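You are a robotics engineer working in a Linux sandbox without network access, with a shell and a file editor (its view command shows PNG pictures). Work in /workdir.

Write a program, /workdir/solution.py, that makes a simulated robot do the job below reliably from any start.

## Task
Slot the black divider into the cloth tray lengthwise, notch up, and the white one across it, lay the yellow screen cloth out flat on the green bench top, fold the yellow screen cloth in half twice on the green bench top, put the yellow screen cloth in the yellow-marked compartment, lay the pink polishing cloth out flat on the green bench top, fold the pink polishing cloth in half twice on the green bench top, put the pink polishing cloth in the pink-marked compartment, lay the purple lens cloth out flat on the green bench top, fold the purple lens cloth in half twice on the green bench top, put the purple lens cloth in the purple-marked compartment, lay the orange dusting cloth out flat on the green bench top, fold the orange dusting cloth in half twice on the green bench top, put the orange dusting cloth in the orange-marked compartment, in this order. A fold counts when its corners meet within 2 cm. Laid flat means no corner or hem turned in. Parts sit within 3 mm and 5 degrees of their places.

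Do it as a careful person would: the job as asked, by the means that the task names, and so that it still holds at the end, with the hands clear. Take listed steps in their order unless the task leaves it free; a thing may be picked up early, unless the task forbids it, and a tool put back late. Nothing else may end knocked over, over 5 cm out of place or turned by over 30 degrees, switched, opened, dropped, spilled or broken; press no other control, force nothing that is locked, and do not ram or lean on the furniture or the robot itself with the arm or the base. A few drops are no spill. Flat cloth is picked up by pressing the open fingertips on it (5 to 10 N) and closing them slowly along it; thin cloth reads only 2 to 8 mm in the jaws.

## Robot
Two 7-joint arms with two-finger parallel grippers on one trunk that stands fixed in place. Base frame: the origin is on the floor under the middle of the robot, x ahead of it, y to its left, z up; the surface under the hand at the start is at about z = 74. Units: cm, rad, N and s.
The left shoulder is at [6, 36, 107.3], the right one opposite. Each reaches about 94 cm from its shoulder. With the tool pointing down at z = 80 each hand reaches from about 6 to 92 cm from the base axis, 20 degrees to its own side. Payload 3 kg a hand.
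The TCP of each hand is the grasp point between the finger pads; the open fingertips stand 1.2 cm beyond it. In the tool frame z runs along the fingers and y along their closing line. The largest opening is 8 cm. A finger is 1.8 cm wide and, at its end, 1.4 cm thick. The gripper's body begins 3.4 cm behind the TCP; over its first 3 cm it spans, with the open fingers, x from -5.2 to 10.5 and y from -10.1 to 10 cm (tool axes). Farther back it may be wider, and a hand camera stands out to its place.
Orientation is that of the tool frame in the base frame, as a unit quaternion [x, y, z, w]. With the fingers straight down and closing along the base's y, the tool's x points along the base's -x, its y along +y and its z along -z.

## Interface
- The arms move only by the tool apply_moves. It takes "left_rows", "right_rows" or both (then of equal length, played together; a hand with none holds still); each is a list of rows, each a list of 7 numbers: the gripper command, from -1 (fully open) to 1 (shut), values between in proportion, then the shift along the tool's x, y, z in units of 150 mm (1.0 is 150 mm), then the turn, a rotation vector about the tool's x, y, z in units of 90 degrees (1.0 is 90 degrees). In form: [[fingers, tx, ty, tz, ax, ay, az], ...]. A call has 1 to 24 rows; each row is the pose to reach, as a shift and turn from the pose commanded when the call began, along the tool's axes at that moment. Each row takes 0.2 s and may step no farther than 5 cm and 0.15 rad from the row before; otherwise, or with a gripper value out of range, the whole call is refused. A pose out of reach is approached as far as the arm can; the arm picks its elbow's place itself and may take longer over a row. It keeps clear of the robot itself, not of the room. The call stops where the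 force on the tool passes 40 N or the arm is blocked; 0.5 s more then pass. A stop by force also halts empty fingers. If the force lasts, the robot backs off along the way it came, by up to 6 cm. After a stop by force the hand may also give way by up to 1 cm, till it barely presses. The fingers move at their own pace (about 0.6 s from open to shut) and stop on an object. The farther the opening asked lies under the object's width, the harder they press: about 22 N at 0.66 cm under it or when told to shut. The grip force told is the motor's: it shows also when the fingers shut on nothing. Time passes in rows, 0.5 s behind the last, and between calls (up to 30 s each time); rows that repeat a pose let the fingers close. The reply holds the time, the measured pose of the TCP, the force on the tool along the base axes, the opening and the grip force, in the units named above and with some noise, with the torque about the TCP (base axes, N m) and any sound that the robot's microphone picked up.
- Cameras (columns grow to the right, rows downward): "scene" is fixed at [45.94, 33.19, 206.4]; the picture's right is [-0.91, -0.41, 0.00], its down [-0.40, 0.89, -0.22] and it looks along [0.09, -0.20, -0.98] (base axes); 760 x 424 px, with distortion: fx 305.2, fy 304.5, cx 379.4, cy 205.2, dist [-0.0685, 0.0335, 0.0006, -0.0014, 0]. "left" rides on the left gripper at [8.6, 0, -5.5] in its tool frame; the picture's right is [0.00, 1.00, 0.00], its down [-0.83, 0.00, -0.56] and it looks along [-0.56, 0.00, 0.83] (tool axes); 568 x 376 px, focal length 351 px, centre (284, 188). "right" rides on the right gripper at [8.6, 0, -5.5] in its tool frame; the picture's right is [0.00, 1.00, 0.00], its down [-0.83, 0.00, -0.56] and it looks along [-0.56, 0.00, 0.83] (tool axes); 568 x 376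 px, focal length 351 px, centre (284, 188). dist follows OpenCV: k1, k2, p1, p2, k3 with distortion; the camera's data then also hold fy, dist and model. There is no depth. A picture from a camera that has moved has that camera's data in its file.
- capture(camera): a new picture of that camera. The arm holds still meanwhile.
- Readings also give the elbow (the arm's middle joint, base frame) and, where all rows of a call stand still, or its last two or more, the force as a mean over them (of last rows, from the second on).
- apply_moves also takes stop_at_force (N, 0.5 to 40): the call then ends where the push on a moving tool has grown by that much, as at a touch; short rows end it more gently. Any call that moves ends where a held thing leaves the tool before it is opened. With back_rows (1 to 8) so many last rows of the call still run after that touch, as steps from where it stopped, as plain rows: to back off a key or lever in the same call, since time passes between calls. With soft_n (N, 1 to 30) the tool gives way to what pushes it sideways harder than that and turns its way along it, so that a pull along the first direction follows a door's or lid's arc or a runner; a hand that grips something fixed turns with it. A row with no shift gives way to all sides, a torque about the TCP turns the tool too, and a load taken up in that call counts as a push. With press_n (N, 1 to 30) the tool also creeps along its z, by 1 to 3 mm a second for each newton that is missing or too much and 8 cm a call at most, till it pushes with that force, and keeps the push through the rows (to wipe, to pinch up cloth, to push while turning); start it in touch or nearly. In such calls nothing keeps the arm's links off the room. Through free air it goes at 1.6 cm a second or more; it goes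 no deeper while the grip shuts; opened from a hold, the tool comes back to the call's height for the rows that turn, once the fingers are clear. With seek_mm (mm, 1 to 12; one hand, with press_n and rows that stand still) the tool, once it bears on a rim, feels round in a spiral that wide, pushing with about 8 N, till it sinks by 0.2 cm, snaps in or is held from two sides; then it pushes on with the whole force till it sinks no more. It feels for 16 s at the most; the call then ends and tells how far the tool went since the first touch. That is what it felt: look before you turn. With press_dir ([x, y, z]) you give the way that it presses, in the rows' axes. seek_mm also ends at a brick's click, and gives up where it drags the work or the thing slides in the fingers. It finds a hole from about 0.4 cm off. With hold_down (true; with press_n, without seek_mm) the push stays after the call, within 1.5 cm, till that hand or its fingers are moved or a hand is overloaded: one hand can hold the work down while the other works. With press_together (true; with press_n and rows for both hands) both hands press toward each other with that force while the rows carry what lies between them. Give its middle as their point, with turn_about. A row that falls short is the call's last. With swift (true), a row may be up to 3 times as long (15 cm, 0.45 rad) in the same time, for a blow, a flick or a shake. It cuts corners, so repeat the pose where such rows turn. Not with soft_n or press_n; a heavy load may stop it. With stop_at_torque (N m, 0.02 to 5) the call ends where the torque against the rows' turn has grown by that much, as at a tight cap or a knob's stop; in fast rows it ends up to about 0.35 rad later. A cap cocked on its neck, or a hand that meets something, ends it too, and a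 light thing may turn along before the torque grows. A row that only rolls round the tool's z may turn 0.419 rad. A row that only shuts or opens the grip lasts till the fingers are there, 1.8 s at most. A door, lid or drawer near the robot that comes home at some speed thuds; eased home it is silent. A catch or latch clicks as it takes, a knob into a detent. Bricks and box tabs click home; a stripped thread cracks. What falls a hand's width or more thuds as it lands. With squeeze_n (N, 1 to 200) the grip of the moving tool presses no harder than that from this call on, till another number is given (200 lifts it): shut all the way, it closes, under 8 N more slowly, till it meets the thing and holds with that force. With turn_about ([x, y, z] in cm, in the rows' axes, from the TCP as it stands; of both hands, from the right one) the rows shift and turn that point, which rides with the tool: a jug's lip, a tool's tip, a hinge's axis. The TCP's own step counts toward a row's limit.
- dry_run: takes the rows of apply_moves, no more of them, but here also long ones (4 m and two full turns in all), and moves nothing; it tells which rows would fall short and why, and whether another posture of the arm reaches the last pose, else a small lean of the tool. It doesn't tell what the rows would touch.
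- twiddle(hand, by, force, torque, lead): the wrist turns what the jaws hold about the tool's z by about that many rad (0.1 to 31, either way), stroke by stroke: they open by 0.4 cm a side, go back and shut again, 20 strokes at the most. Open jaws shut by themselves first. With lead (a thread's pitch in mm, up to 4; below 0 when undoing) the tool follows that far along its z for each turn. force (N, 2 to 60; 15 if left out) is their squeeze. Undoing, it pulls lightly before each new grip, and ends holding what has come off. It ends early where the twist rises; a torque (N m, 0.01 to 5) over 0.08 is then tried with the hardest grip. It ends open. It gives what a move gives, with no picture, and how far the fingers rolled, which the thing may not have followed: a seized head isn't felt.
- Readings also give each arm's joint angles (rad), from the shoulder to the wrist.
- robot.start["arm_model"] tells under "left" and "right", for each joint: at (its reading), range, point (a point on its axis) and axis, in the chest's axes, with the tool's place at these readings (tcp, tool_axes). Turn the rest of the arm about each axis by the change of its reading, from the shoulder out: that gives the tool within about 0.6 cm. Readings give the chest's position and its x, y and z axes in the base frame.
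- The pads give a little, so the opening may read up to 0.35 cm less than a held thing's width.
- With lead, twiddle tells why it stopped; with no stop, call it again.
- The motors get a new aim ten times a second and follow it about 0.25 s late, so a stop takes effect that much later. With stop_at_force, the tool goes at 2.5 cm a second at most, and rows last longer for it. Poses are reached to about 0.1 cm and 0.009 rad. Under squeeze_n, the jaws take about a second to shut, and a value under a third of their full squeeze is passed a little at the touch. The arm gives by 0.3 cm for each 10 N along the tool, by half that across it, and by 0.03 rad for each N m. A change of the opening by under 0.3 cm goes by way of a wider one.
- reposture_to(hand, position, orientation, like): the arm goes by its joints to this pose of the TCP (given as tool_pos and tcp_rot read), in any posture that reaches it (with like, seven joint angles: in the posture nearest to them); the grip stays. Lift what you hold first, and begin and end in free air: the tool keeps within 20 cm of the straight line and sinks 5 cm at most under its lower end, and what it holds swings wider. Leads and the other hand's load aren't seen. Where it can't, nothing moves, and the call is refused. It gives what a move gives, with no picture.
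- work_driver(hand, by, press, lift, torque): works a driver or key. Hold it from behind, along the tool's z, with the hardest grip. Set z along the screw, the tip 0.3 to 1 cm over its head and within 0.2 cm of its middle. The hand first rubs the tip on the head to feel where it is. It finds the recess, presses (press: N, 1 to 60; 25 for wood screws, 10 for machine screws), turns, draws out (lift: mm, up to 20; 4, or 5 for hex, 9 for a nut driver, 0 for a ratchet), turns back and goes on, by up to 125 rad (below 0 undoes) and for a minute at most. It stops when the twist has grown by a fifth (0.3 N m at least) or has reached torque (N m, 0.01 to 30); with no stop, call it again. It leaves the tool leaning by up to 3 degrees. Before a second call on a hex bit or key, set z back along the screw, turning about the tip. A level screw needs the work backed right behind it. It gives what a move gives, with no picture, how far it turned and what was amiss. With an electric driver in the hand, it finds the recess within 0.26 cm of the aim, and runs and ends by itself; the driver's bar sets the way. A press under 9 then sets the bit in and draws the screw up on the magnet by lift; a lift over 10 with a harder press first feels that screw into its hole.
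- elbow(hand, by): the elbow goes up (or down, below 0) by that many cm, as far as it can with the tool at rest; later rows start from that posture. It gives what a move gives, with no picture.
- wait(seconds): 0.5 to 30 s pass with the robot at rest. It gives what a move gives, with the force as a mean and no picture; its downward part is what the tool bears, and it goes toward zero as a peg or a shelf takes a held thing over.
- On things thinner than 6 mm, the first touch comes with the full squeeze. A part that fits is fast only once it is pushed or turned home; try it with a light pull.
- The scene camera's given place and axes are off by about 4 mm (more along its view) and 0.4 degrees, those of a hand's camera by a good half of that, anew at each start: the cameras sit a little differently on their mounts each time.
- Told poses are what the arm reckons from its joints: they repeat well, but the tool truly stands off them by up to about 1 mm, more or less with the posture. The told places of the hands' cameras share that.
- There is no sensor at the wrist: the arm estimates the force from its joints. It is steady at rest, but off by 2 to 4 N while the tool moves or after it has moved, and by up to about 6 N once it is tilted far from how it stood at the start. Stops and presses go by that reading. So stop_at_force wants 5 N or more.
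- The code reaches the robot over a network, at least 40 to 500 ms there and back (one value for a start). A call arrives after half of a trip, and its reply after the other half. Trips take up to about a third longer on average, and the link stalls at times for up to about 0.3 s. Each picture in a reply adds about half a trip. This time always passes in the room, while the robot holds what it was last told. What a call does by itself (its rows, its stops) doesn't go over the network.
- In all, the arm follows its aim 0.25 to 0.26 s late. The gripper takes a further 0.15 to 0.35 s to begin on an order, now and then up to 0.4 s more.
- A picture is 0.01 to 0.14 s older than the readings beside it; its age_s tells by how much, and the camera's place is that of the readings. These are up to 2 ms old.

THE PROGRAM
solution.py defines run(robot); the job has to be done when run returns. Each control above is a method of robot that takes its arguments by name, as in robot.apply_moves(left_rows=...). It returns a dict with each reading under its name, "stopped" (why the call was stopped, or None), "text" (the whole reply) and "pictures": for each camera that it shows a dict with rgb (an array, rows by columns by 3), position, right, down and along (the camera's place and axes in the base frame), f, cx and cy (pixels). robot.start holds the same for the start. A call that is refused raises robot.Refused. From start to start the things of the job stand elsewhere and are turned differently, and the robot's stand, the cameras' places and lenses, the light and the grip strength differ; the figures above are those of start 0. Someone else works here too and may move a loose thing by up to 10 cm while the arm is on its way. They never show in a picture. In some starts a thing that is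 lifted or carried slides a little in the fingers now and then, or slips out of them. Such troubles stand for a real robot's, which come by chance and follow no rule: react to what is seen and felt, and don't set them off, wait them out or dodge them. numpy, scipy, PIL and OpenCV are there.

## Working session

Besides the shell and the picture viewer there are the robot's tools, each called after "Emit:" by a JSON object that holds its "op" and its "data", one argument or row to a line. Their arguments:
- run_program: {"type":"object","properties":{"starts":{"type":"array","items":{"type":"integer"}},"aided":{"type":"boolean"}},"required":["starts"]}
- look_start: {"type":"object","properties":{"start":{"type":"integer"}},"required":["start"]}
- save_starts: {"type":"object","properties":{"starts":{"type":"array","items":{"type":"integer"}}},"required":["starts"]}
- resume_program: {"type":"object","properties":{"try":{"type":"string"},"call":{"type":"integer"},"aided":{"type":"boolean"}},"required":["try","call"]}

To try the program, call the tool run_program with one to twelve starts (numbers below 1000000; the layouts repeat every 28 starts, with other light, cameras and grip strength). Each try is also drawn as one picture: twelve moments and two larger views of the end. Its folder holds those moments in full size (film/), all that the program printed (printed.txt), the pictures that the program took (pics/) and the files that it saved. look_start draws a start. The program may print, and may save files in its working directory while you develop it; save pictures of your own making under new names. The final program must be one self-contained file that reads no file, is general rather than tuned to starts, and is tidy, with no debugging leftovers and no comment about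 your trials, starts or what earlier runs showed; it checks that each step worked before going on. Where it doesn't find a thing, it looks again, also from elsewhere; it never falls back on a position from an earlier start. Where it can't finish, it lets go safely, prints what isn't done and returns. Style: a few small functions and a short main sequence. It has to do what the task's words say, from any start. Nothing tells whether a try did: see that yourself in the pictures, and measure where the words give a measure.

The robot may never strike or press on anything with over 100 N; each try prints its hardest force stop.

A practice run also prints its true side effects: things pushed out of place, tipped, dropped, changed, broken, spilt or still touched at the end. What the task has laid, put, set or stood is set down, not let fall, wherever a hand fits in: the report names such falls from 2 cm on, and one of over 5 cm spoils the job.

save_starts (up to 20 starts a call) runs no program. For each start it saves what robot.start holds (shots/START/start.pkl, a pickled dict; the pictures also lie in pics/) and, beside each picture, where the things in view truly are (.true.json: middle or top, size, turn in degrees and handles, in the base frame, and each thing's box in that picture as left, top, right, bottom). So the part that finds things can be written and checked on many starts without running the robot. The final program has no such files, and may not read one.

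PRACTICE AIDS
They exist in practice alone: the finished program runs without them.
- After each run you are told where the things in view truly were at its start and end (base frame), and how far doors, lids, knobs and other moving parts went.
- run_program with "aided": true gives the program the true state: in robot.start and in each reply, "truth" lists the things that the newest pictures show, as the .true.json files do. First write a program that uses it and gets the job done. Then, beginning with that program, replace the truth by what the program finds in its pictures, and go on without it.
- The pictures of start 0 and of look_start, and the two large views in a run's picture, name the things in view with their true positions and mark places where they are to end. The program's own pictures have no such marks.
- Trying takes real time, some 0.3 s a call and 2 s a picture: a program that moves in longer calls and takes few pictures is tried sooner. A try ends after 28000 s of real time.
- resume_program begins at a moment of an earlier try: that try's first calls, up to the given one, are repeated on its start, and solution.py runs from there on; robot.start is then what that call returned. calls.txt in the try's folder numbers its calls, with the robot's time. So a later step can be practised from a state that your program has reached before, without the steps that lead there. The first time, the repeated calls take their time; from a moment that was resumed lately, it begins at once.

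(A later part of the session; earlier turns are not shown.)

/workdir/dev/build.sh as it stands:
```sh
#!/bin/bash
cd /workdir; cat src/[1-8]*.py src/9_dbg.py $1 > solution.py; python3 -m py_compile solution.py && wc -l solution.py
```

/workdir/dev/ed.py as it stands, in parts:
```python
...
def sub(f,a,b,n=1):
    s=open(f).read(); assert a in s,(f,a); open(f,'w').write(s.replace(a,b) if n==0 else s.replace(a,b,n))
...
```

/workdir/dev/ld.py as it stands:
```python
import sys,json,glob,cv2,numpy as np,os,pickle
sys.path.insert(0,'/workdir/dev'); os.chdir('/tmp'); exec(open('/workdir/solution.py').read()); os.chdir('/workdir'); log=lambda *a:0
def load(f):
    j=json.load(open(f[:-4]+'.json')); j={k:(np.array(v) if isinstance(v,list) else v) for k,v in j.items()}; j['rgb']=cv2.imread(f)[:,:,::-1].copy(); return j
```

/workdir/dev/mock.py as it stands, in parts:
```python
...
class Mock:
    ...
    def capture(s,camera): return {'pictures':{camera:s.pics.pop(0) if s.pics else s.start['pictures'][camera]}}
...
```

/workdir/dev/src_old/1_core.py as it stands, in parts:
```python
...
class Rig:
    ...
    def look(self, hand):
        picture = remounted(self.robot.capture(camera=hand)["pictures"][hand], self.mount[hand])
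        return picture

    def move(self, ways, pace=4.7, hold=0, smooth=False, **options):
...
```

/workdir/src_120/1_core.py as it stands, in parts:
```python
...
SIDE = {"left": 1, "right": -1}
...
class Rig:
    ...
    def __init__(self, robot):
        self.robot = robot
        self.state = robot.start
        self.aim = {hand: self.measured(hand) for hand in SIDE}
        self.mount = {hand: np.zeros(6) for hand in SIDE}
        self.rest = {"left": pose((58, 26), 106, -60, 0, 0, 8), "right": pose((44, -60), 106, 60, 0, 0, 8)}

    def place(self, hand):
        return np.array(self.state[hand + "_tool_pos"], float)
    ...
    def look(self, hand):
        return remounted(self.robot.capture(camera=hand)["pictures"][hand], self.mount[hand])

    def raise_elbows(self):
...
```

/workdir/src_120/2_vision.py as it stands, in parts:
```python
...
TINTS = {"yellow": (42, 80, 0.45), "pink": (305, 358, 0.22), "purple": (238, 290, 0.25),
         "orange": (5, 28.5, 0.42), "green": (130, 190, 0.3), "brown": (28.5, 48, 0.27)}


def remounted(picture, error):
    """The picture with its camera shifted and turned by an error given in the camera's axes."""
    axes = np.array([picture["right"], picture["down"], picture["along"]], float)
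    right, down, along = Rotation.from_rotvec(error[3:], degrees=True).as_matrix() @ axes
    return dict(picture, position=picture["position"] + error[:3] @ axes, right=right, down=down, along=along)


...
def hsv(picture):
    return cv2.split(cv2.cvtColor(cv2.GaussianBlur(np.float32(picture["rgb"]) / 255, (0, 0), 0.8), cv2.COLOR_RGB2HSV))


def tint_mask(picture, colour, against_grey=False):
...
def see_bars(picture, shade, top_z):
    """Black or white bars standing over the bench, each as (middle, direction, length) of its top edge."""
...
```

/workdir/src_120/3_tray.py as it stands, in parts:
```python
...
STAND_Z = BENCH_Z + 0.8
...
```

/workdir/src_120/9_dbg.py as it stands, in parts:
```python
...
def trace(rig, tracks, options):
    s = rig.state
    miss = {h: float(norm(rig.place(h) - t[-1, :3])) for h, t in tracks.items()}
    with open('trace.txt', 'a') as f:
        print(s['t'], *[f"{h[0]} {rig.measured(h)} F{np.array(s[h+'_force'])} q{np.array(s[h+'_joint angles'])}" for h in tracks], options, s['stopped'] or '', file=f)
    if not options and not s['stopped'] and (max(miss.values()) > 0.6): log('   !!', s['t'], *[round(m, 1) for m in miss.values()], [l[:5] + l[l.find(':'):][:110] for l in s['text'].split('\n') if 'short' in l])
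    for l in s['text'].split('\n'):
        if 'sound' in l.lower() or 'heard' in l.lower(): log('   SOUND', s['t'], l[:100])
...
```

```bash
cd /workdir && for d in runs/121*; do echo "== $d"; grep -E "rel (strip|land|opened|wiped|patted|folded|pushed|drape|let go|stowed)|end moved|  tips|  up |overhang" $d/log.txt | cut -c1-140; done | head -130
```

```text
== runs/121_start168
   rel strip [[-0.6, 0.0, 0.1], [-0.1, -0.1, 0.4], [-24.5, -0.4, 0.3], [-25.5, -0.2, -0.3]] 25.4
   end moved [1.2, -0.4]
   rel land [[3.6, 0.5, 2.1], [3.5, 0.0, 2.8], [2.0, -0.5, 0.3], [0.9, -0.3, 0.2]] 3.7
   rel opened [[2.3, -0.4, 1.5], [0.6, 0.1, 2.3], [1.9, -0.4, 0.3], [0.9, -0.3, 0.0]] 2.4
   rel wiped [[2.0, -0.5, 0.8], [0.2, -0.2, 0.2], [1.9, -0.4, 0.3], [0.9, -0.3, 0.0]] 1.9
   rel patted [[1.4, -0.4, 0.7], [0.2, -0.2, 0.2], [1.9, -0.4, 0.3], [0.9, -0.3, 0.0]] 1.7
   rel folded [[1.4, -0.4, 0.7], [0.2, -0.2, 0.2], [1.9, -0.4, 0.3], [0.9, -0.3, 0.0]] 1.7
   rel pushed [[0.8, -0.9, 0.7], [0.2, 0.2, 0.2], [1.1, -1.3, 0.3], [0.5, -0.5, 0.0]] 1.7
   overhang 2.97
    tips 0.43 [[0.5, -0.7, -1.6], [-0.5, 0.1, -1.6], [1.1, -0.0, -0.6], [0.6, 0.0, -0.3]]
    up 0.43 [[0.5, -0.6, -1.6], [-0.5, 0.1, -1.6], [1.1, -0.0, -0.7], [0.6, 0.1, -0.3]]
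   rel drape [[3.7, 0.6, 4.4], [4.3, -0.9, 4.4], [4.3, 0.5, 3.5], [4.3, 0.1, 3.0]] 1.7
   rel let go [[7.8, 0.9, 2.4], [8.6, -0.4, 0.6], [7.9, 0.8, 0.6], [7.7, 0.1, 0.5]] 2.4
   rel stowed [[8.1, 1.0, 1.5], [8.6, -0.4, 0.6], [7.9, 0.8, 0.6], [7.7, 0.1, 0.5]] 1.8
== runs/121_start169
   rel strip [[0.1, -0.1, 0.2], [-0.2, 0.1, 0.4], [-24.5, -0.4, 0.4], [-24.6, -0.1, -0.4]] 24.6
   rel opened [[-1.2, 0.9, 0.1], [-1.1, 1.3, 1.0], [23.0, 1.3, 0.4], [23.1, 1.0, -0.4]] 24.3
   rel wiped [[-1.2, 1.0, 0.1], [-1.2, 1.1, 0.5], [23.0, 1.3, 0.4], [23.1, 1.0, -0.4]] 24.3
   rel strip [[-0.2, -0.1, 0.1], [-0.3, -0.2, 0.5], [-24.5, -0.4, 0.4], [-24.6, -0.1, -0.4]] 24.3
   end moved [0.3, -0.2]
   rel land [[2.7, -0.4, 1.9], [2.6, -0.6, 2.4], [-0.3, -0.1, 0.1], [0.1, -0.0, -0.5]] 3.9
   rel opened [[2.5, -1.4, 0.9], [0.4, -0.9, 2.2], [-0.2, -0.1, 0.1], [0.1, -0.2, -0.3]] 3.1
   rel wiped [[1.9, -1.4, 0.6], [-0.0, -1.1, 0.1], [-0.1, -0.1, -0.4], [0.1, -0.1, -0.6]] 2.6
   rel patted [[1.8, -1.5, 0.7], [-0.0, -1.1, 0.1], [-0.1, -0.1, -0.4], [0.1, -0.1, -0.6]] 2.6
   rel folded [[0.9, -1.2, 0.9], [-0.0, -1.1, 0.1], [-0.1, -0.1, -0.4], [0.1, -0.1, -0.6]] 2.0
   rel pushed [[1.0, -1.2, 0.9], [0.5, -0.4, 0.1], [1.2, 0.3, -0.4], [1.4, 0.1, -0.6]] 2.0
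   overhang 3.33
    tips 0.48 [[1.5, -0.1, -1.3], [0.6, 0.0, -1.5], [-0.3, 0.1, -0.1], [-0.2, 0.2, 0.4]]
    up 0.47 [[1.4, -0.1, -1.4], [0.5, 0.0, -1.5], [-0.4, 0.1, -0.2], [-0.2, 0.1, 0.3]]
   rel drape [[4.1, 1.5, 4.0], [4.3, 0.3, 4.4], [4.4, -0.6, 2.8], [4.3, -0.6, 2.4]] 2.6
   rel let go [[7.5, 1.5, 1.7], [7.9, 0.4, 0.7], [6.6, -0.7, 0.6], [6.2, -0.6, 0.5]] 2.7
   rel stowed [[7.6, 1.6, 1.3], [7.9, 0.4, 0.7], [6.6, -0.7, 0.6], [6.2, -0.6, 0.5]] 2.7
== runs/121_start170
   rel strip [[-0.4, 0.1, 0.1], [-0.1, -0.0, 0.3], [-25.0, -0.4, 0.5], [-25.4, 0.3, -0.3]] 25.3
   end moved [0.9, -0.0]
   rel land [[3.0, 1.0, 2.1], [3.0, 0.5, 2.3], [0.8, 0.1, 0.5], [0.3, 0.6, -0.1]] 3.6
   rel opened [[3.9, 0.4, 2.3], [3.1, -0.0, 2.3], [0.8, -0.1, 0.4], [0.3, 0.7, -0.1]] 4.3
   rel wiped [[-0.9, 0.0, -1.1], [-0.6, -0.2, -2.0], [0.9, -0.0, -0.2], [0.4, 0.7, -0.6]] 2.3
   rel patted [[-0.9, 0.2, -1.6], [-0.5, 0.1, -2.6], [0.6, 0.2, -0.5], [0.5, 0.7, -0.7]] 2.3
   rel folded [[-0.9, 0.3, -1.8], [-0.5, 0.2, -2.7], [0.4, 0.2, -0.6], [0.5, 0.7, -0.7]] 2.3
   rel pushed [[0.1, 0.7, -1.8], [0.3, 0.3, -2.7], [0.9, -0.4, -0.6], [1.3, -0.2, -0.7]] 2.3
   overhang 3.46
    tips 0.58 [[-0.8, 0.2, 1.2], [0.3, 1.1, 1.9], [0.3, 0.1, -0.2], [0.4, 0.1, 0.4]]
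    up 0.53 [[-0.8, 0.2, 1.3], [0.2, 0.2, 2.4], [0.3, 0.1, -0.1], [0.4, 0.1, 0.5]]
   rel drape [[4.4, -1.2, 1.8], [4.4, 0.1, 0.5], [4.2, 0.5, 3.0], [4.3, 0.5, 2.4]] 2.5
   rel let go [[7.2, -0.6, 0.5], [4.5, 0.2, 0.5], [6.9, 0.3, 1.2], [6.5, 0.2, 1.0]] 2.8
   rel stowed [[7.4, -0.6, 0.5], [4.5, 0.2, 0.5], [7.0, 0.3, 0.9], [6.5, 0.2, 0.8]] 3.0
== runs/121_start171
   rel strip [[0.0, 0.1, 0.2], [-0.4, 0.0, 0.3], [-24.8, 0.5, 1.0], [-24.9, 0.7, -0.2]] 25.0
   end moved [0.3, 0.0]
   rel land [[2.6, 0.7, 1.9], [2.5, 0.2, 2.2], [-0.8, 2.2, 0.6], [-0.2, 0.6, -0.2]] 4.2
   rel opened [[1.0, 0.1, 1.5], [-0.1, 0.4, 2.9], [-1.0, 1.2, 0.4], [-0.2, 0.6, -0.3]] 3.2
   rel wiped [[0.6, -0.5, 0.6], [-1.1, 0.1, 1.1], [-1.0, 1.2, 0.1], [-0.2, 0.6, -0.5]] 2.4
   rel patted [[0.6, -0.5, 0.6], [-1.2, 0.1, 1.1], [-1.0, 1.2, 0.1], [-0.1, 0.7, -0.6]] 2.4
   rel folded [[-1.8, 0.5, -1.5], [-1.3, 0.2, -1.6], [-0.9, 1.1, -1.2], [0.1, 0.7, -1.0]] 2.0
   rel pushed [[0.5, 0.0, -1.5], [0.6, -0.6, -1.6], [1.6, -0.2, -1.2], [2.0, -1.2, -1.0]] 2.0
   overhang 5.11
    tips 0.4 [[0.1, 0.2, 1.4], [1.5, 1.6, 1.5], [1.8, 1.6, 1.6], [0.9, 4.1, 2.6]]
== runs/121_start172
== runs/121_start173
   rel strip [[-0.4, -0.1, 0.1], [-0.3, 0.2, 0.2], [-24.7, -0.4, 0.2], [-25.0, -0.0, -0.6]] 24.7
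   end moved [1.1, 0.0]
   rel land [[3.4, 0.5, 1.8], [3.3, 0.4, 2.6], [1.0, 0.3, 0.7], [0.6, 0.3, 0.1]] 3.7
   rel opened [[2.0, 0.0, 1.1], [0.2, 0.2, 0.5], [0.9, 0.2, 0.4], [0.6, 0.3, 0.1]] 2.0
   rel wiped [[2.0, -0.1, 1.0], [0.2, 0.2, 0.5], [0.9, 0.2, 0.4], [0.6, 0.3, 0.1]] 1.9
   rel patted [[2.1, -0.1, 1.0], [0.3, 0.2, 0.5], [1.1, 0.1, 0.5], [0.7, 0.2, 0.1]] 1.9
   rel folded [[-1.7, 1.5, -3.0], [0.2, 0.2, 0.0], [1.0, 0.1, 0.2], [0.7, 0.2, 0.0]] 4.4
   rel pushed [[-0.0, 2.4, -3.0], [0.0, 0.1, 0.0], [0.4, -0.6, 0.2], [0.3, -0.3, 0.0]] 4.4
   overhang 2.37
    tips 0.34 [[-4.5, 1.8, -0.7], [-0.8, -0.0, -0.5], [0.3, 0.0, 0.2], [0.5, -0.0, 0.7]]
    up 0.34 [[-4.5, 2.0, 0.0], [-0.9, -0.0, -0.5], [0.3, 0.1, 0.2], [0.6, 0.0, 0.7]]
   rel drape [[5.3, -4.6, 3.0], [4.2, -0.9, 3.0], [4.2, 0.2, 2.4], [4.2, 0.5, 2.0]] 5.2
   rel let go [[6.9, -4.0, 0.5], [6.2, -0.6, 1.4], [5.9, -0.0, 1.2], [5.7, -0.2, 0.9]] 4.1
   rel stowed [[6.7, -4.4, 1.4], [6.3, -0.6, 1.0], [5.9, 0.0, 0.9], [5.8, -0.2, 0.7]] 4.5
== runs/121_start174
   rel strip [[0.2, 0.9, 0.1], [-1.7, -0.3, 0.3], [-26.3, 0.2, 0.3], [-25.2, -0.4, 0.1]] 26.4
   end moved [2.1, -0.2]
   rel land [[4.3, 1.6, 0.9], [4.3, 0.3, 2.4], [2.1, -0.3, 0.5], [3.2, -1.0, 0.1]] 3.0
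   rel opened [[-0.4, 1.3, 0.3], [-0.1, 1.7, -1.9], [2.1, -0.4, 0.3], [3.2, -1.0, 0.1]] 4.7
   rel wiped [[-0.4, 1.2, 0.4], [-0.1, 1.7, -2.0], [2.1, -0.4, 0.3], [3.2, -1.0, 0.1]] 4.7
   rel patted [[-0.4, 1.2, 0.5], [-0.1, 1.7, -1.9], [2.1, -0.4, 0.3], [3.2, -1.0, 0.1]] 4.7
   rel folded [[-0.4, 1.2, 0.5], [-0.1, 1.7, -1.9], [2.1, -0.4, 0.3], [3.2, -1.0, 0.1]] 4.7
   rel pushed [[0.6, 1.4, 0.5], [1.2, 1.5, -1.9], [1.1, -1.6, 0.3], [1.4, -2.7, 0.1]] 4.7
   overhang 3.08
    tips 0.3 [[-1.3, -0.1, -1.0], [-1.1, 1.4, 1.2], [1.5, 0.1, 0.1], [2.8, 2.6, 1.9]]
== runs/121_start175
   rel strip [[-0.1, 0.0, 0.1], [0.4, -0.1, 0.2], [-24.7, -0.4, 0.1], [-25.1, -0.0, -0.1]] 25.5
   rel opened [[-0.9, 1.1, 0.1], [-1.5, 0.7, 0.6], [23.2, 1.3, 0.1], [23.6, 0.9, 0.0]] 25.1
   rel wiped [[-0.9, 1.1, 0.1], [-1.5, 0.7, 0.6], [23.2, 1.3, 0.1], [23.6, 0.9, 0.0]] 25.1
   rel strip [[-0.6, -0.2, 0.1], [-0.0, 0.2, 0.6], [-24.7, -0.4, 0.1], [-25.1, -0.0, 0.0]] 25.1
   end moved [0.4, -0.0]
   rel land [[2.7, 0.5, 1.6], [2.6, 0.1, 1.9], [0.1, 0.1, -0.3], [0.2, 0.3, -0.7]] 3.5
   rel opened [[3.5, 0.4, 2.5], [-0.2, -0.0, 3.1], [0.0, 0.1, 0.1], [0.0, 0.3, 0.0]] 4.3
   rel wiped [[-0.8, 0.9, -1.3], [-0.7, 0.5, -2.8], [0.4, 0.1, -1.0], [0.4, 0.4, -1.1]] 2.1
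   rel patted [[-0.5, -0.6, -1.1], [-0.8, 0.5, -3.0], [0.4, 0.2, -1.0], [0.4, 0.4, -1.1]] 2.3
   rel folded [[-0.7, -0.5, -1.0], [-0.8, 0.5, -3.0], [0.4, 0.2, -1.0], [0.4, 0.4, -1.1]] 2.3
   rel pushed [[0.1, 0.7, -1.0], [0.9, 1.4, -3.0], [1.3, 0.3, -1.0], [1.5, 0.4, -1.1]] 2.3
   overhang 3.89
    tips 0.48 [[-0.7, 0.2, 0.9], [-1.4, 0.4, 2.1], [0.3, 0.1, 1.0], [-0.4, 0.1, 1.4]]
    up 0.46 [[-0.6, 0.1, 0.9], [-1.4, 0.1, 2.3], [0.4, 0.1, 1.0], [-0.4, 0.1, 1.4]]
   rel drape [[4.3, -0.9, 1.8], [4.5, -1.5, 0.6], [4.3, 0.1, 1.7], [4.3, -0.6, 1.2]] 2.0
   rel let go [[8.1, -1.0, 2.1], [7.5, -1.8, 0.5], [6.7, -0.5, 0.5], [6.2, -0.7, 0.8]] 2.3
   rel stowed [[9.7, -1.4, 0.8], [8.0, -1.5, 0.5], [6.7, -0.6, 0.5], [6.5, -0.9, 0.5]] 3.2
== runs/121_start176
== runs/121_start177
   rel strip [[0.1, 0.1, 0.1], [-0.2, 0.2, 0.5], [-24.8, -0.2, 0.6], [-24.7, -0.3, -0.1]] 24.9
   end moved [0.5, -0.2]
   rel land [[2.8, -0.1, 1.8], [2.7, 0.2, 2.1], [0.4, 0.3, 1.2], [0.4, -0.1, -0.3]] 3.3
   rel opened [[1.4, -0.2, 1.7], [-0.1, 0.7, 2.3], [0.2, -0.1, 0.8], [0.5, -0.2, -0.2]] 2.7
   rel wiped [[0.8, -0.3, 0.3], [-0.6, 0.8, -0.4], [0.2, -0.1, 0.2], [0.5, -0.2, -0.3]] 1.9
   rel patted [[0.9, -0.3, 0.7], [-0.4, 0.9, -0.2], [0.2, -0.1, 0.3], [0.5, -0.2, -0.2]] 2.0
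   rel folded [[-1.1, 0.3, -0.8], [-1.7, 1.9, -2.0], [0.2, -0.1, -0.2], [0.5, -0.2, -0.4]] 3.4
   rel pushed [[0.4, -0.0, -0.8], [1.1, 1.5, -2.0], [1.0, -1.2, -0.2], [1.1, -1.5, -0.4]] 3.4
   overhang 4.22
    tips 0.5 [[-0.0, 0.1, -0.6], [0.1, 1.1, 2.0], [1.9, 0.4, -0.9], [1.6, 0.4, -0.6]]
    up 0.47 [[-0.0, 0.2, -0.6], [0.1, 0.2, 2.3], [1.9, 0.3, -0.9], [1.7, 0.3, -0.6]]
   rel drape [[5.4, 0.5, 4.4], [4.2, -0.1, 0.4], [4.4, 1.8, 3.6], [4.5, 1.5, 3.5]] 4.2
   rel let go [[8.8, 0.1, 1.4], [4.9, 0.1, 0.5], [7.4, 1.6, 0.8], [7.3, 1.5, 0.7]] 4.0
   rel stowed [[9.5, 0.3, 0.5], [4.9, 0.1, 0.5], [7.6, 1.6, 0.6], [7.3, 1.5, 0.5]] 4.6
== runs/121_start178
== runs/121_start179
   rel strip [[0.4, 0.3, 0.1], [-0.1, -0.1, 0.8], [-25.3, -0.3, 0.1], [-24.4, 0.3, -0.9]] 25.8
   end moved [0.4, -0.0]
   rel land [[2.6, 0.0, 1.9], [2.6, -0.1, 1.8], [-0.1, 0.2, 0.7], [0.8, 0.6, -0.9]] 3.4
   rel opened [[2.2, -0.1, 0.7], [-0.2, 0.4, 2.1], [-0.1, 0.0, 0.2], [0.8, 0.5, -0.9]] 3.2
   rel wiped [[1.8, -1.1, 0.4], [-0.6, -0.1, -0.2], [-0.1, 0.0, -0.1], [0.8, 0.5, -1.0]] 2.6
   rel patted [[1.0, -0.6, 0.6], [-0.5, 0.0, 0.0], [0.0, 0.1, -0.1], [0.8, 0.5, -0.9]] 1.9
   rel folded [[0.4, -0.5, 0.6], [-0.5, 0.0, -0.1], [0.0, 0.1, -0.1], [0.8, 0.5, -1.0]] 1.9
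   rel pushed [[0.7, -0.6, 0.6], [0.5, 0.3, -0.1], [0.8, -0.0, -0.1], [1.7, -0.3, -1.0]] 1.9
```

```bash
cd /workdir && cat runs/121_start178/log.txt | cut -c1-200 | head -60; ls runs/121_start178/pics
```

```text
   marks {'yellow': array([ 35.69, -18.04]), 'pink': array([ 53.15, -18.03]), 'purple': array([ 35.73, -34.48]), 'orange': array([ 53.19, -34.45])}
calib right 12 [ 0.04  0.3  -0.01  0.21 -0.3   0.  ] rms 0.07 tray [ 44.86 -25.88]
   elbow 14.3 2.6 left [0.569, 0.278, 0.775] [1.066, 0.209, 0.206] 0.05 None
   elbow 16.9 2.6 right [0.051, -0.332, -0.578] [-0.517, -0.276, -0.04] 0.06 None
calib left 12 [-0.33 -0.05  0.06 -0.11 -0.02  0.02] rms 0.11 tray [ 44.87 -25.89]
MOUNT {'left': [-0.333, -0.048, 0.064, -0.109, -0.019, 0.024], 'right': [0.044, 0.297, -0.009, 0.21, -0.303, 0.003]}
   elbow 28.7 2.4 left [0.206, -0.073, -0.23] [-0.037, -0.072, 0.007] 0.06 None
   elbow 31.1 2.9 right [-0.211, 0.002, 0.791] [-0.209, 0.0, 0.789] 0.05 None
   bars black []
   elbow 35.7 1.9 right [-0.34, -0.068, 0.597] [0.126, -0.056, 0.145] 0.05 None
   bars black []
   elbow 39.6 1.4 right [0.328, 0.042, 0.358] [0.637, 0.038, 0.044] 0.03 None
   bars black []
   bars black []
MISHAP 42.4 () the black divider was not found
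   bars black []
   bars black []
   bars black []
   bars black []
MISHAP 56.9 () the black divider was not found
000_left.json
000_left.png
000_right.json
000_right.png
000_scene.json
000_scene.png
002_right.json
002_right.png
004_right.json
004_right.png
007_right.json
007_right.png
009_right.json
009_right.png
015_left.json
015_left.png
017_left.json
017_left.png
019_left.json
019_left.png
025_right.json
025_right.png
029_right.json
029_right.png
032_right.json
032_right.png
034_right.json
034_right.png
040_right.json
040_right.png
042_right.json
042_right.png
044_right.json
044_right.png
047_right.json
047_right.png
```

```bash
cd /workdir && cat > /tmp/a.py <<'P'
exec(open('dev/ld.py').read())
ims=[]
for n in ('025','029','034'):
    p=load(f'runs/121_start178/pics/{n}_right.png')
    h,s,v=hsv(p); g=tint_mask(p,'green'); br=v>0.7*np.median(v[g>0])
    m=np.uint8((s<0.27)&~br)
    print(n,np.median(v[g>0]), np.median(s[g>0]), np.median(h[g>0]))
    dark=v<0.6*np.median(v[g>0]); print(np.median(p['rgb'][dark],axis=0), np.percentile(s[dark],[10,50,90]),np.percentile(h[dark],[10,50,90]))
    ims.append(np.vstack([p['rgb'][...,::-1],np.dstack([m*255,g*255,np.uint8(s*255)])]))
cv2.imwrite('view/a.png',np.hstack(ims))
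P
python3 /tmp/a.py
```

```text
025 0.5047412 0.5218726 170.41821
[40. 53. 56.] [0.23 0.26 0.51] [168.57 197.42 202.65]
029 0.517734 0.5233472 170.5274
[41. 54. 56.] [0.2  0.26 0.51] [ 63.91 195.08 202.48]
034 0.50735605 0.51983017 170.45874
[45. 60. 63.] [0.23 0.26 0.52] [170.45 199.19 203.59]
```

View /workdir/view/a.png

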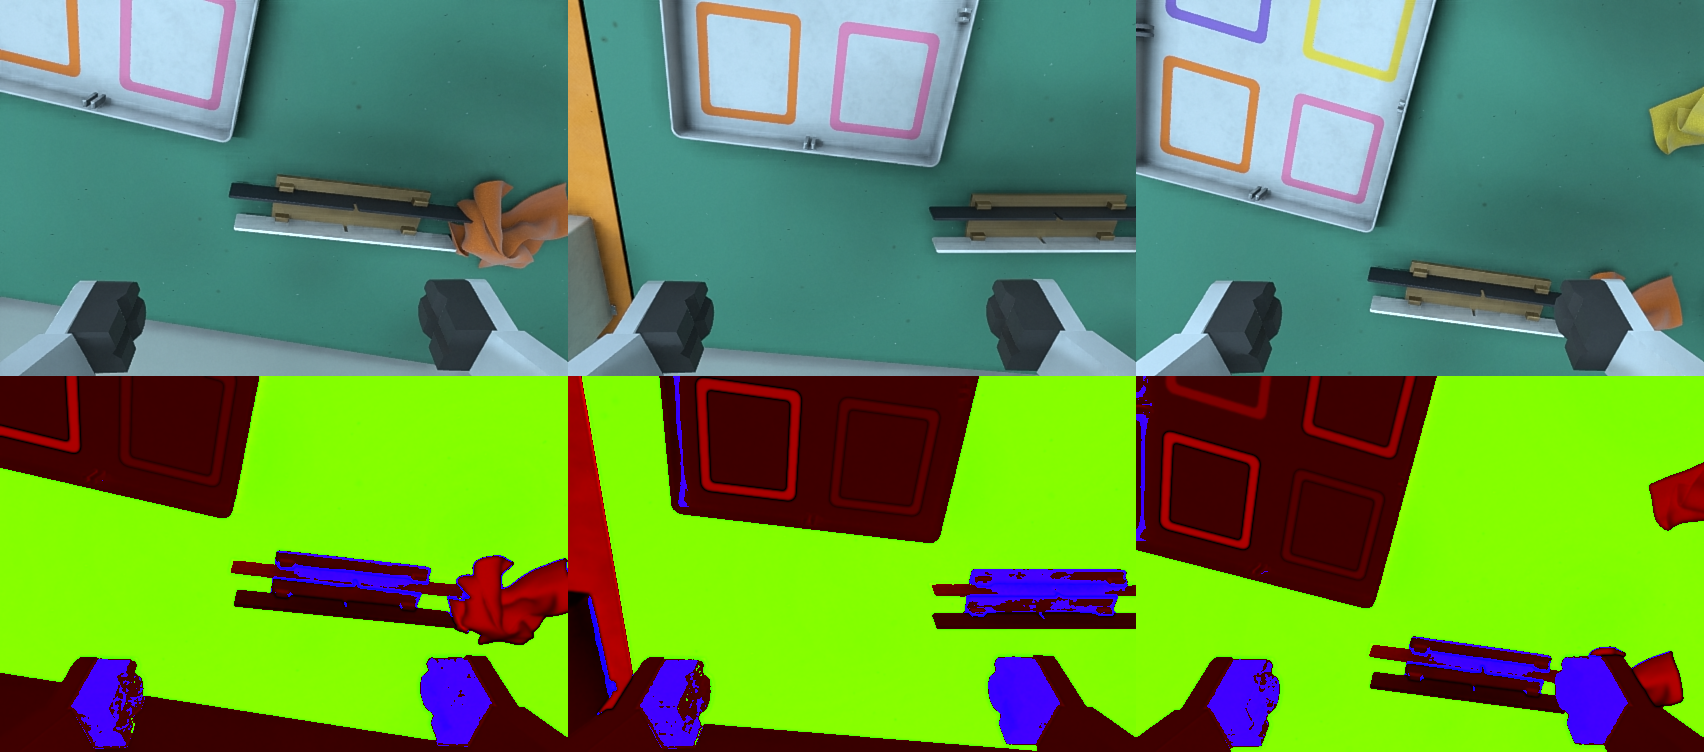

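```bash
cd /workdir && cat > /tmp/a.py <<'P'
exec(open('dev/ld.py').read())
import glob
seen={}
for d in sorted(glob.glob('runs/*_start*')):
    n=d.split('start')[1]
    if n.isdigit() and int(n)>=100: seen[n]=d
R=[];ims=[]
for n,d in seen.items():
  for h in SIDE:
    try: p=load(f'{d}/pics/000_{h}.png')
    except Exception: continue
    rgb=np.float32(p['rgb']); a=rgb[-18:,:50].reshape(-1,3); b=rgb[-18:,-50:].reshape(-1,3)
    ca,cb=np.median(a,0),np.median(b,0); c=np.median(np.vstack([a,b])/np.vstack([a,b]).mean(1)[:,None],0)
    g=tint_mask(p,'green'); gm=np.median(rgb[g>0],0); g2=gm/c
    R.append([*c,*(gm/gm.mean()),*(g2/g2.mean()),*(ca/ca.mean()-cb/cb.mean())])
    if n=='178': print(h,np.array(R[-1]),ca,cb)
    if len(ims)<6: ims.append(p['rgb'][-130:,:,::-1])
R=np.array(R); np.set_printoptions(precision=3); print(len(R)); print(np.median(R,0)); print(R.std(0)); print(R.min(0)); print(R.max(0))
cv2.imwrite('view/a.png',np.vstack([np.hstack(ims[:3]),np.hstack(ims[3:])]))
P
python3 /tmp/a.py
```

```text
left [ 0.94  1.04  1.02  0.69  1.27  1.05  0.73  1.23  1.04  0.01 -0.   -0.01] [129. 141. 138.] [127. 140. 138.]
right [ 0.85  1.04  1.12  0.59  1.26  1.15  0.71  1.24  1.05  0.01  0.01 -0.01] [114. 139. 148.] [123. 150. 163.]
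140
[ 0.941  1.026  1.033  0.68   1.252  1.066  0.728  1.232  1.037 -0.002 -0.002  0.004]
[0.033 0.008 0.035 0.031 0.012 0.036 0.01  0.008 0.008 0.047 0.037 0.019]
[ 0.851  1.005  0.971  0.59   1.226  1.     0.703  1.209  1.023 -0.159 -0.239 -0.166]
[1.009 1.048 1.121 0.741 1.279 1.17  0.759 1.249 1.071 0.384 0.152 0.038]
```

View /workdir/view/a.png

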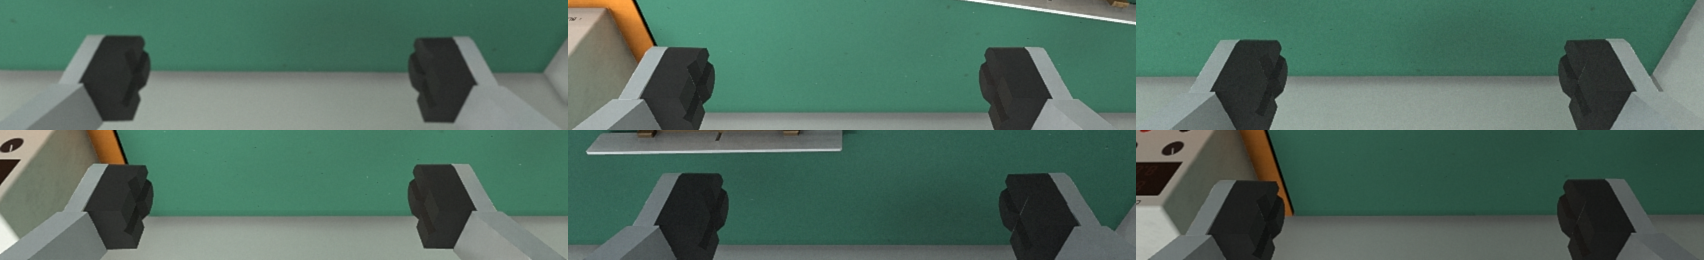

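```bash
cd /workdir && cp -r src src_121 && cat > /tmp/e.py <<'P'
exec(open('/workdir/dev/ed.py').read())
sub(C,'''        self.mount = {hand: np.zeros(6) for hand in SIDE}
''','''        self.mount = {hand: np.zeros(6) for hand in SIDE}
        if len(robot.start.get("pictures") or {}) < 3: robot.start["pictures"] = {h: dict(rgb=np.ones((99, 200, 3)) * FINGER_TINT) for h in SIDE}  #dbg
        self.cast = {hand: colour_cast(robot.start["pictures"][hand]) for hand in SIDE}
''')
sub(C,'''        return remounted(self.robot.capture(camera=hand)["pictures"][hand], self.mount[hand])
''','''        picture = remounted(self.robot.capture(camera=hand)["pictures"][hand], self.mount[hand])
        return dict(picture, rgb=np.uint8(np.clip(picture["rgb"] / self.cast[hand] + 0.5, 0, 255)))
''')
sub(V,'''def remounted(''','''def colour_cast(picture):
    """A hand camera's gain in each colour, from the grey roots of the open fingers."""
    roots = np.float32(picture["rgb"])[-15:, np.r_[45:85, -85:-45]]
    gain = np.median(roots, axis=(0, 1)) / FINGER_TINT
    return gain / gain.mean()


def remounted(''')
sub(V,'''"brown": (28.5, 48, 0.27)}
''','''"brown": (28.5, 48, 0.27)}
FINGER_TINT = np.array([0.94, 1.025, 1.035])
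''')
P
python3 /tmp/e.py; bash dev/build.sh; cat > /tmp/a.py <<'P'
exec(open('dev/ld.py').read())
import glob
seen={}
for d in sorted(glob.glob('runs/*_start*')):
    n=d.split('start')[1]
    if n.isdigit() and int(n)>=100: seen[n]=d
R=[]
for n,d in seen.items():
  for h in SIDE:
    try: p=load(f'{d}/pics/000_{h}.png')
    except Exception: continue
    c=colour_cast(p); rgb=np.float32(p['rgb']); g=tint_mask(p,'green'); gm=np.median(rgb[g>0],0); g2=gm/c
    R.append([*c,*(g2/g2.mean())])
R=np.array(R); np.set_printoptions(precision=3); print(np.median(R,0),R.std(0),R.min(0),R.max(0),sep='\n')
c=colour_cast(load('runs/121_start178/pics/000_right.png'))
for n in ('025','029','034'):
    p=load(f'runs/121_start178/pics/{n}_right.png'); p=dict(p,rgb=p['rgb']/c)
    h,s,v=hsv(p); print(s[190,240:270:6], see_bars(p,'black',STAND_Z+3.4), see_bars(p,'white',STAND_Z+3.4))
P
python3 /tmp/a.py; cat dev/ed.py
```

```text
1409 solution.py
[1.002 0.998 1.    0.68  1.256 1.064]
[0.035 0.009 0.037 0.01  0.008 0.008]
[0.896 0.98  0.929 0.645 1.213 1.049]
[1.074 1.042 1.102 0.701 1.273 1.089]
[0.289 0.323 0.288 0.278 0.286] [(array([67.076,  8.161]), 96.5035629272461, 30.69700431535632)] [(array([72.319,  8.792]), 97.22598123550415, 31.98149247077979)]
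[0.469 0.464 0.469 0.456 0.455] [(array([67.374,  4.92 ]), 97.11287927627563, 26.916684527000868)] [(array([72.426,  6.325]), 97.10792541503906, 28.888270950368963)]
[0.096 0.063 0.481 0.432 0.427] [] [(array([72.492,  7.638]), 97.3551812171936, 29.788017073367808)]
import re
C,V,T,L,M,D=['/workdir/src/'+n+'.py' for n in ('1_core','2_vision','3_tray','4_cloth','5_main','9_dbg')]
def sub(f,a,b,n=1):
    s=open(f).read(); assert a in s,(f,a); open(f,'w').write(s.replace(a,b) if n==0 else s.replace(a,b,n))
def func(f,name,new):
    s=open(f).read(); m=re.search(r'^def '+name+r'\(.*?(?=^\n\n|\Z)',s,re.S|re.M); assert m,name
    open(f,'w').write(s[:m.start()]+new.lstrip('\n')+s[m.end()+(0 if new else 2):])
```

```bash
cd /workdir && cat > /tmp/a.py <<'P'
import glob,re,numpy as np
out=[]
for d in sorted(glob.glob('runs/12[01]_*')):
    L=open(d+'/trace.txt').read().split('\n'); prev={}
    for l in L:
        cur={m[0]:(np.array(m[1].split(),float),np.array(m[2].split(),float)) for m in re.findall(r' ([lr]) \[([^\]]*)\] F\[([^\]]*)\]',l)}
        if "'stop_at_force': 5" in l and len(cur)==1:
            h=list(cur)[0]; p,f=cur[h]; q,g=prev[h]
            r=re.search(r'rows? (\d+)',l)
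            out.append((d[-3:],h,p[0],p[3],q[6],q[2],p[2],q[2]-p[2],g[2],f[2],int(r[1]) if r else -1))
        prev.update(cur)
import collections
G=collections.defaultdict(list)
for o in out: G[(round(o[4],1),o[1])].append(o)
for k in sorted(G):
    a=np.array([o[5:] for o in G[k]]); a=a[a[:,-1]>0]
    if len(a): print(k,len(a),'z0',np.median(a[:,0]).round(2),'z',np.percentile(a[:,1],[0,10,50,90,100]).round(2),'rows',np.percentile(a[:,-1],[0,10,50,90,100]))
print([o for o in out if 0<o[-1]<=3][:0])
for o in out:
    if 0<o[-1]<=3: print(o[0],o[1],np.round(o[2:],2).tolist())
P
python3 /tmp/a.py | cut -c1-150 | head -70
```

```text
(np.float64(0.1), 'r') 8 z0 76.66 z [75.76 75.78 76.13 76.69 76.7 ] rows [ 7.   7.  10.5 16.  16. ]
(np.float64(0.2), 'l') 14 z0 76.19 z [75.3  75.35 75.38 75.42 75.43] rows [13.  13.  14.  15.7 16. ]
(np.float64(0.2), 'r') 36 z0 76.6 z [75.37 75.38 75.78 76.65 76.68] rows [ 5.  6. 13. 15. 18.]
(np.float64(0.3), 'l') 19 z0 76.19 z [75.35 75.37 75.4  75.43 75.53] rows [12. 13. 14. 15. 16.]
(np.float64(0.3), 'r') 17 z0 76.25 z [75.36 75.37 75.4  75.43 75.44] rows [13.  13.6 15.  15.4 16. ]
(np.float64(0.4), 'l') 11 z0 76.18 z [75.34 75.35 75.4  75.43 75.44] rows [12. 13. 14. 16. 16.]
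(np.float64(0.4), 'r') 12 z0 76.2 z [75.35 75.38 75.4  75.41 75.42] rows [13.  13.  14.  15.8 16. ]
(np.float64(1.1), 'r') 1 z0 76.14 z [75.4 75.4 75.4 75.4 75.4] rows [13. 13. 13. 13. 13.]
(np.float64(3.5), 'l') 1 z0 75.92 z [75.29 75.29 75.29 75.29 75.29] rows [13. 13. 13. 13. 13.]
(np.float64(3.5), 'r') 1 z0 76.26 z [76.3 76.3 76.3 76.3 76.3] rows [7. 7. 7. 7. 7.]
(np.float64(3.6), 'l') 56 z0 75.99 z [75.27 75.32 75.4  75.5  76.31] rows [ 4.  9. 11. 12. 14.]
(np.float64(3.6), 'r') 60 z0 75.98 z [75.31 75.33 75.38 75.45 75.48] rows [ 9. 10. 12. 13. 15.]
(np.float64(4.7), 'l') 1 z0 75.85 z [75.4 75.4 75.4 75.4 75.4] rows [9. 9. 9. 9. 9.]
(np.float64(4.8), 'l') 17 z0 75.82 z [75.36 75.37 75.42 75.44 75.46] rows [ 6.   7.   8.   9.4 10. ]
(np.float64(4.8), 'r') 16 z0 75.78 z [75.41 75.42 75.46 75.5  75.51] rows [ 7.  7.  8. 10. 11.]
(np.float64(5.3), 'l') 1 z0 76.76 z [75.45 75.45 75.45 75.45 75.45] rows [22. 22. 22. 22. 22.]
(np.float64(5.4), 'l') 2 z0 76.8 z [75.23 75.25 75.34 75.43 75.45] rows [21.  21.1 21.5 21.9 22. ]
(np.float64(5.5), 'l') 48 z0 76.7 z [75.33 75.54 75.74 76.19 76.57] rows [ 5.  10.7 16.5 20.  22. ]
(np.float64(5.6), 'l') 5 z0 76.74 z [75.5  75.57 76.14 76.44 76.53] rows [ 8.   9.6 13.  19.8 21. ]
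[]
```

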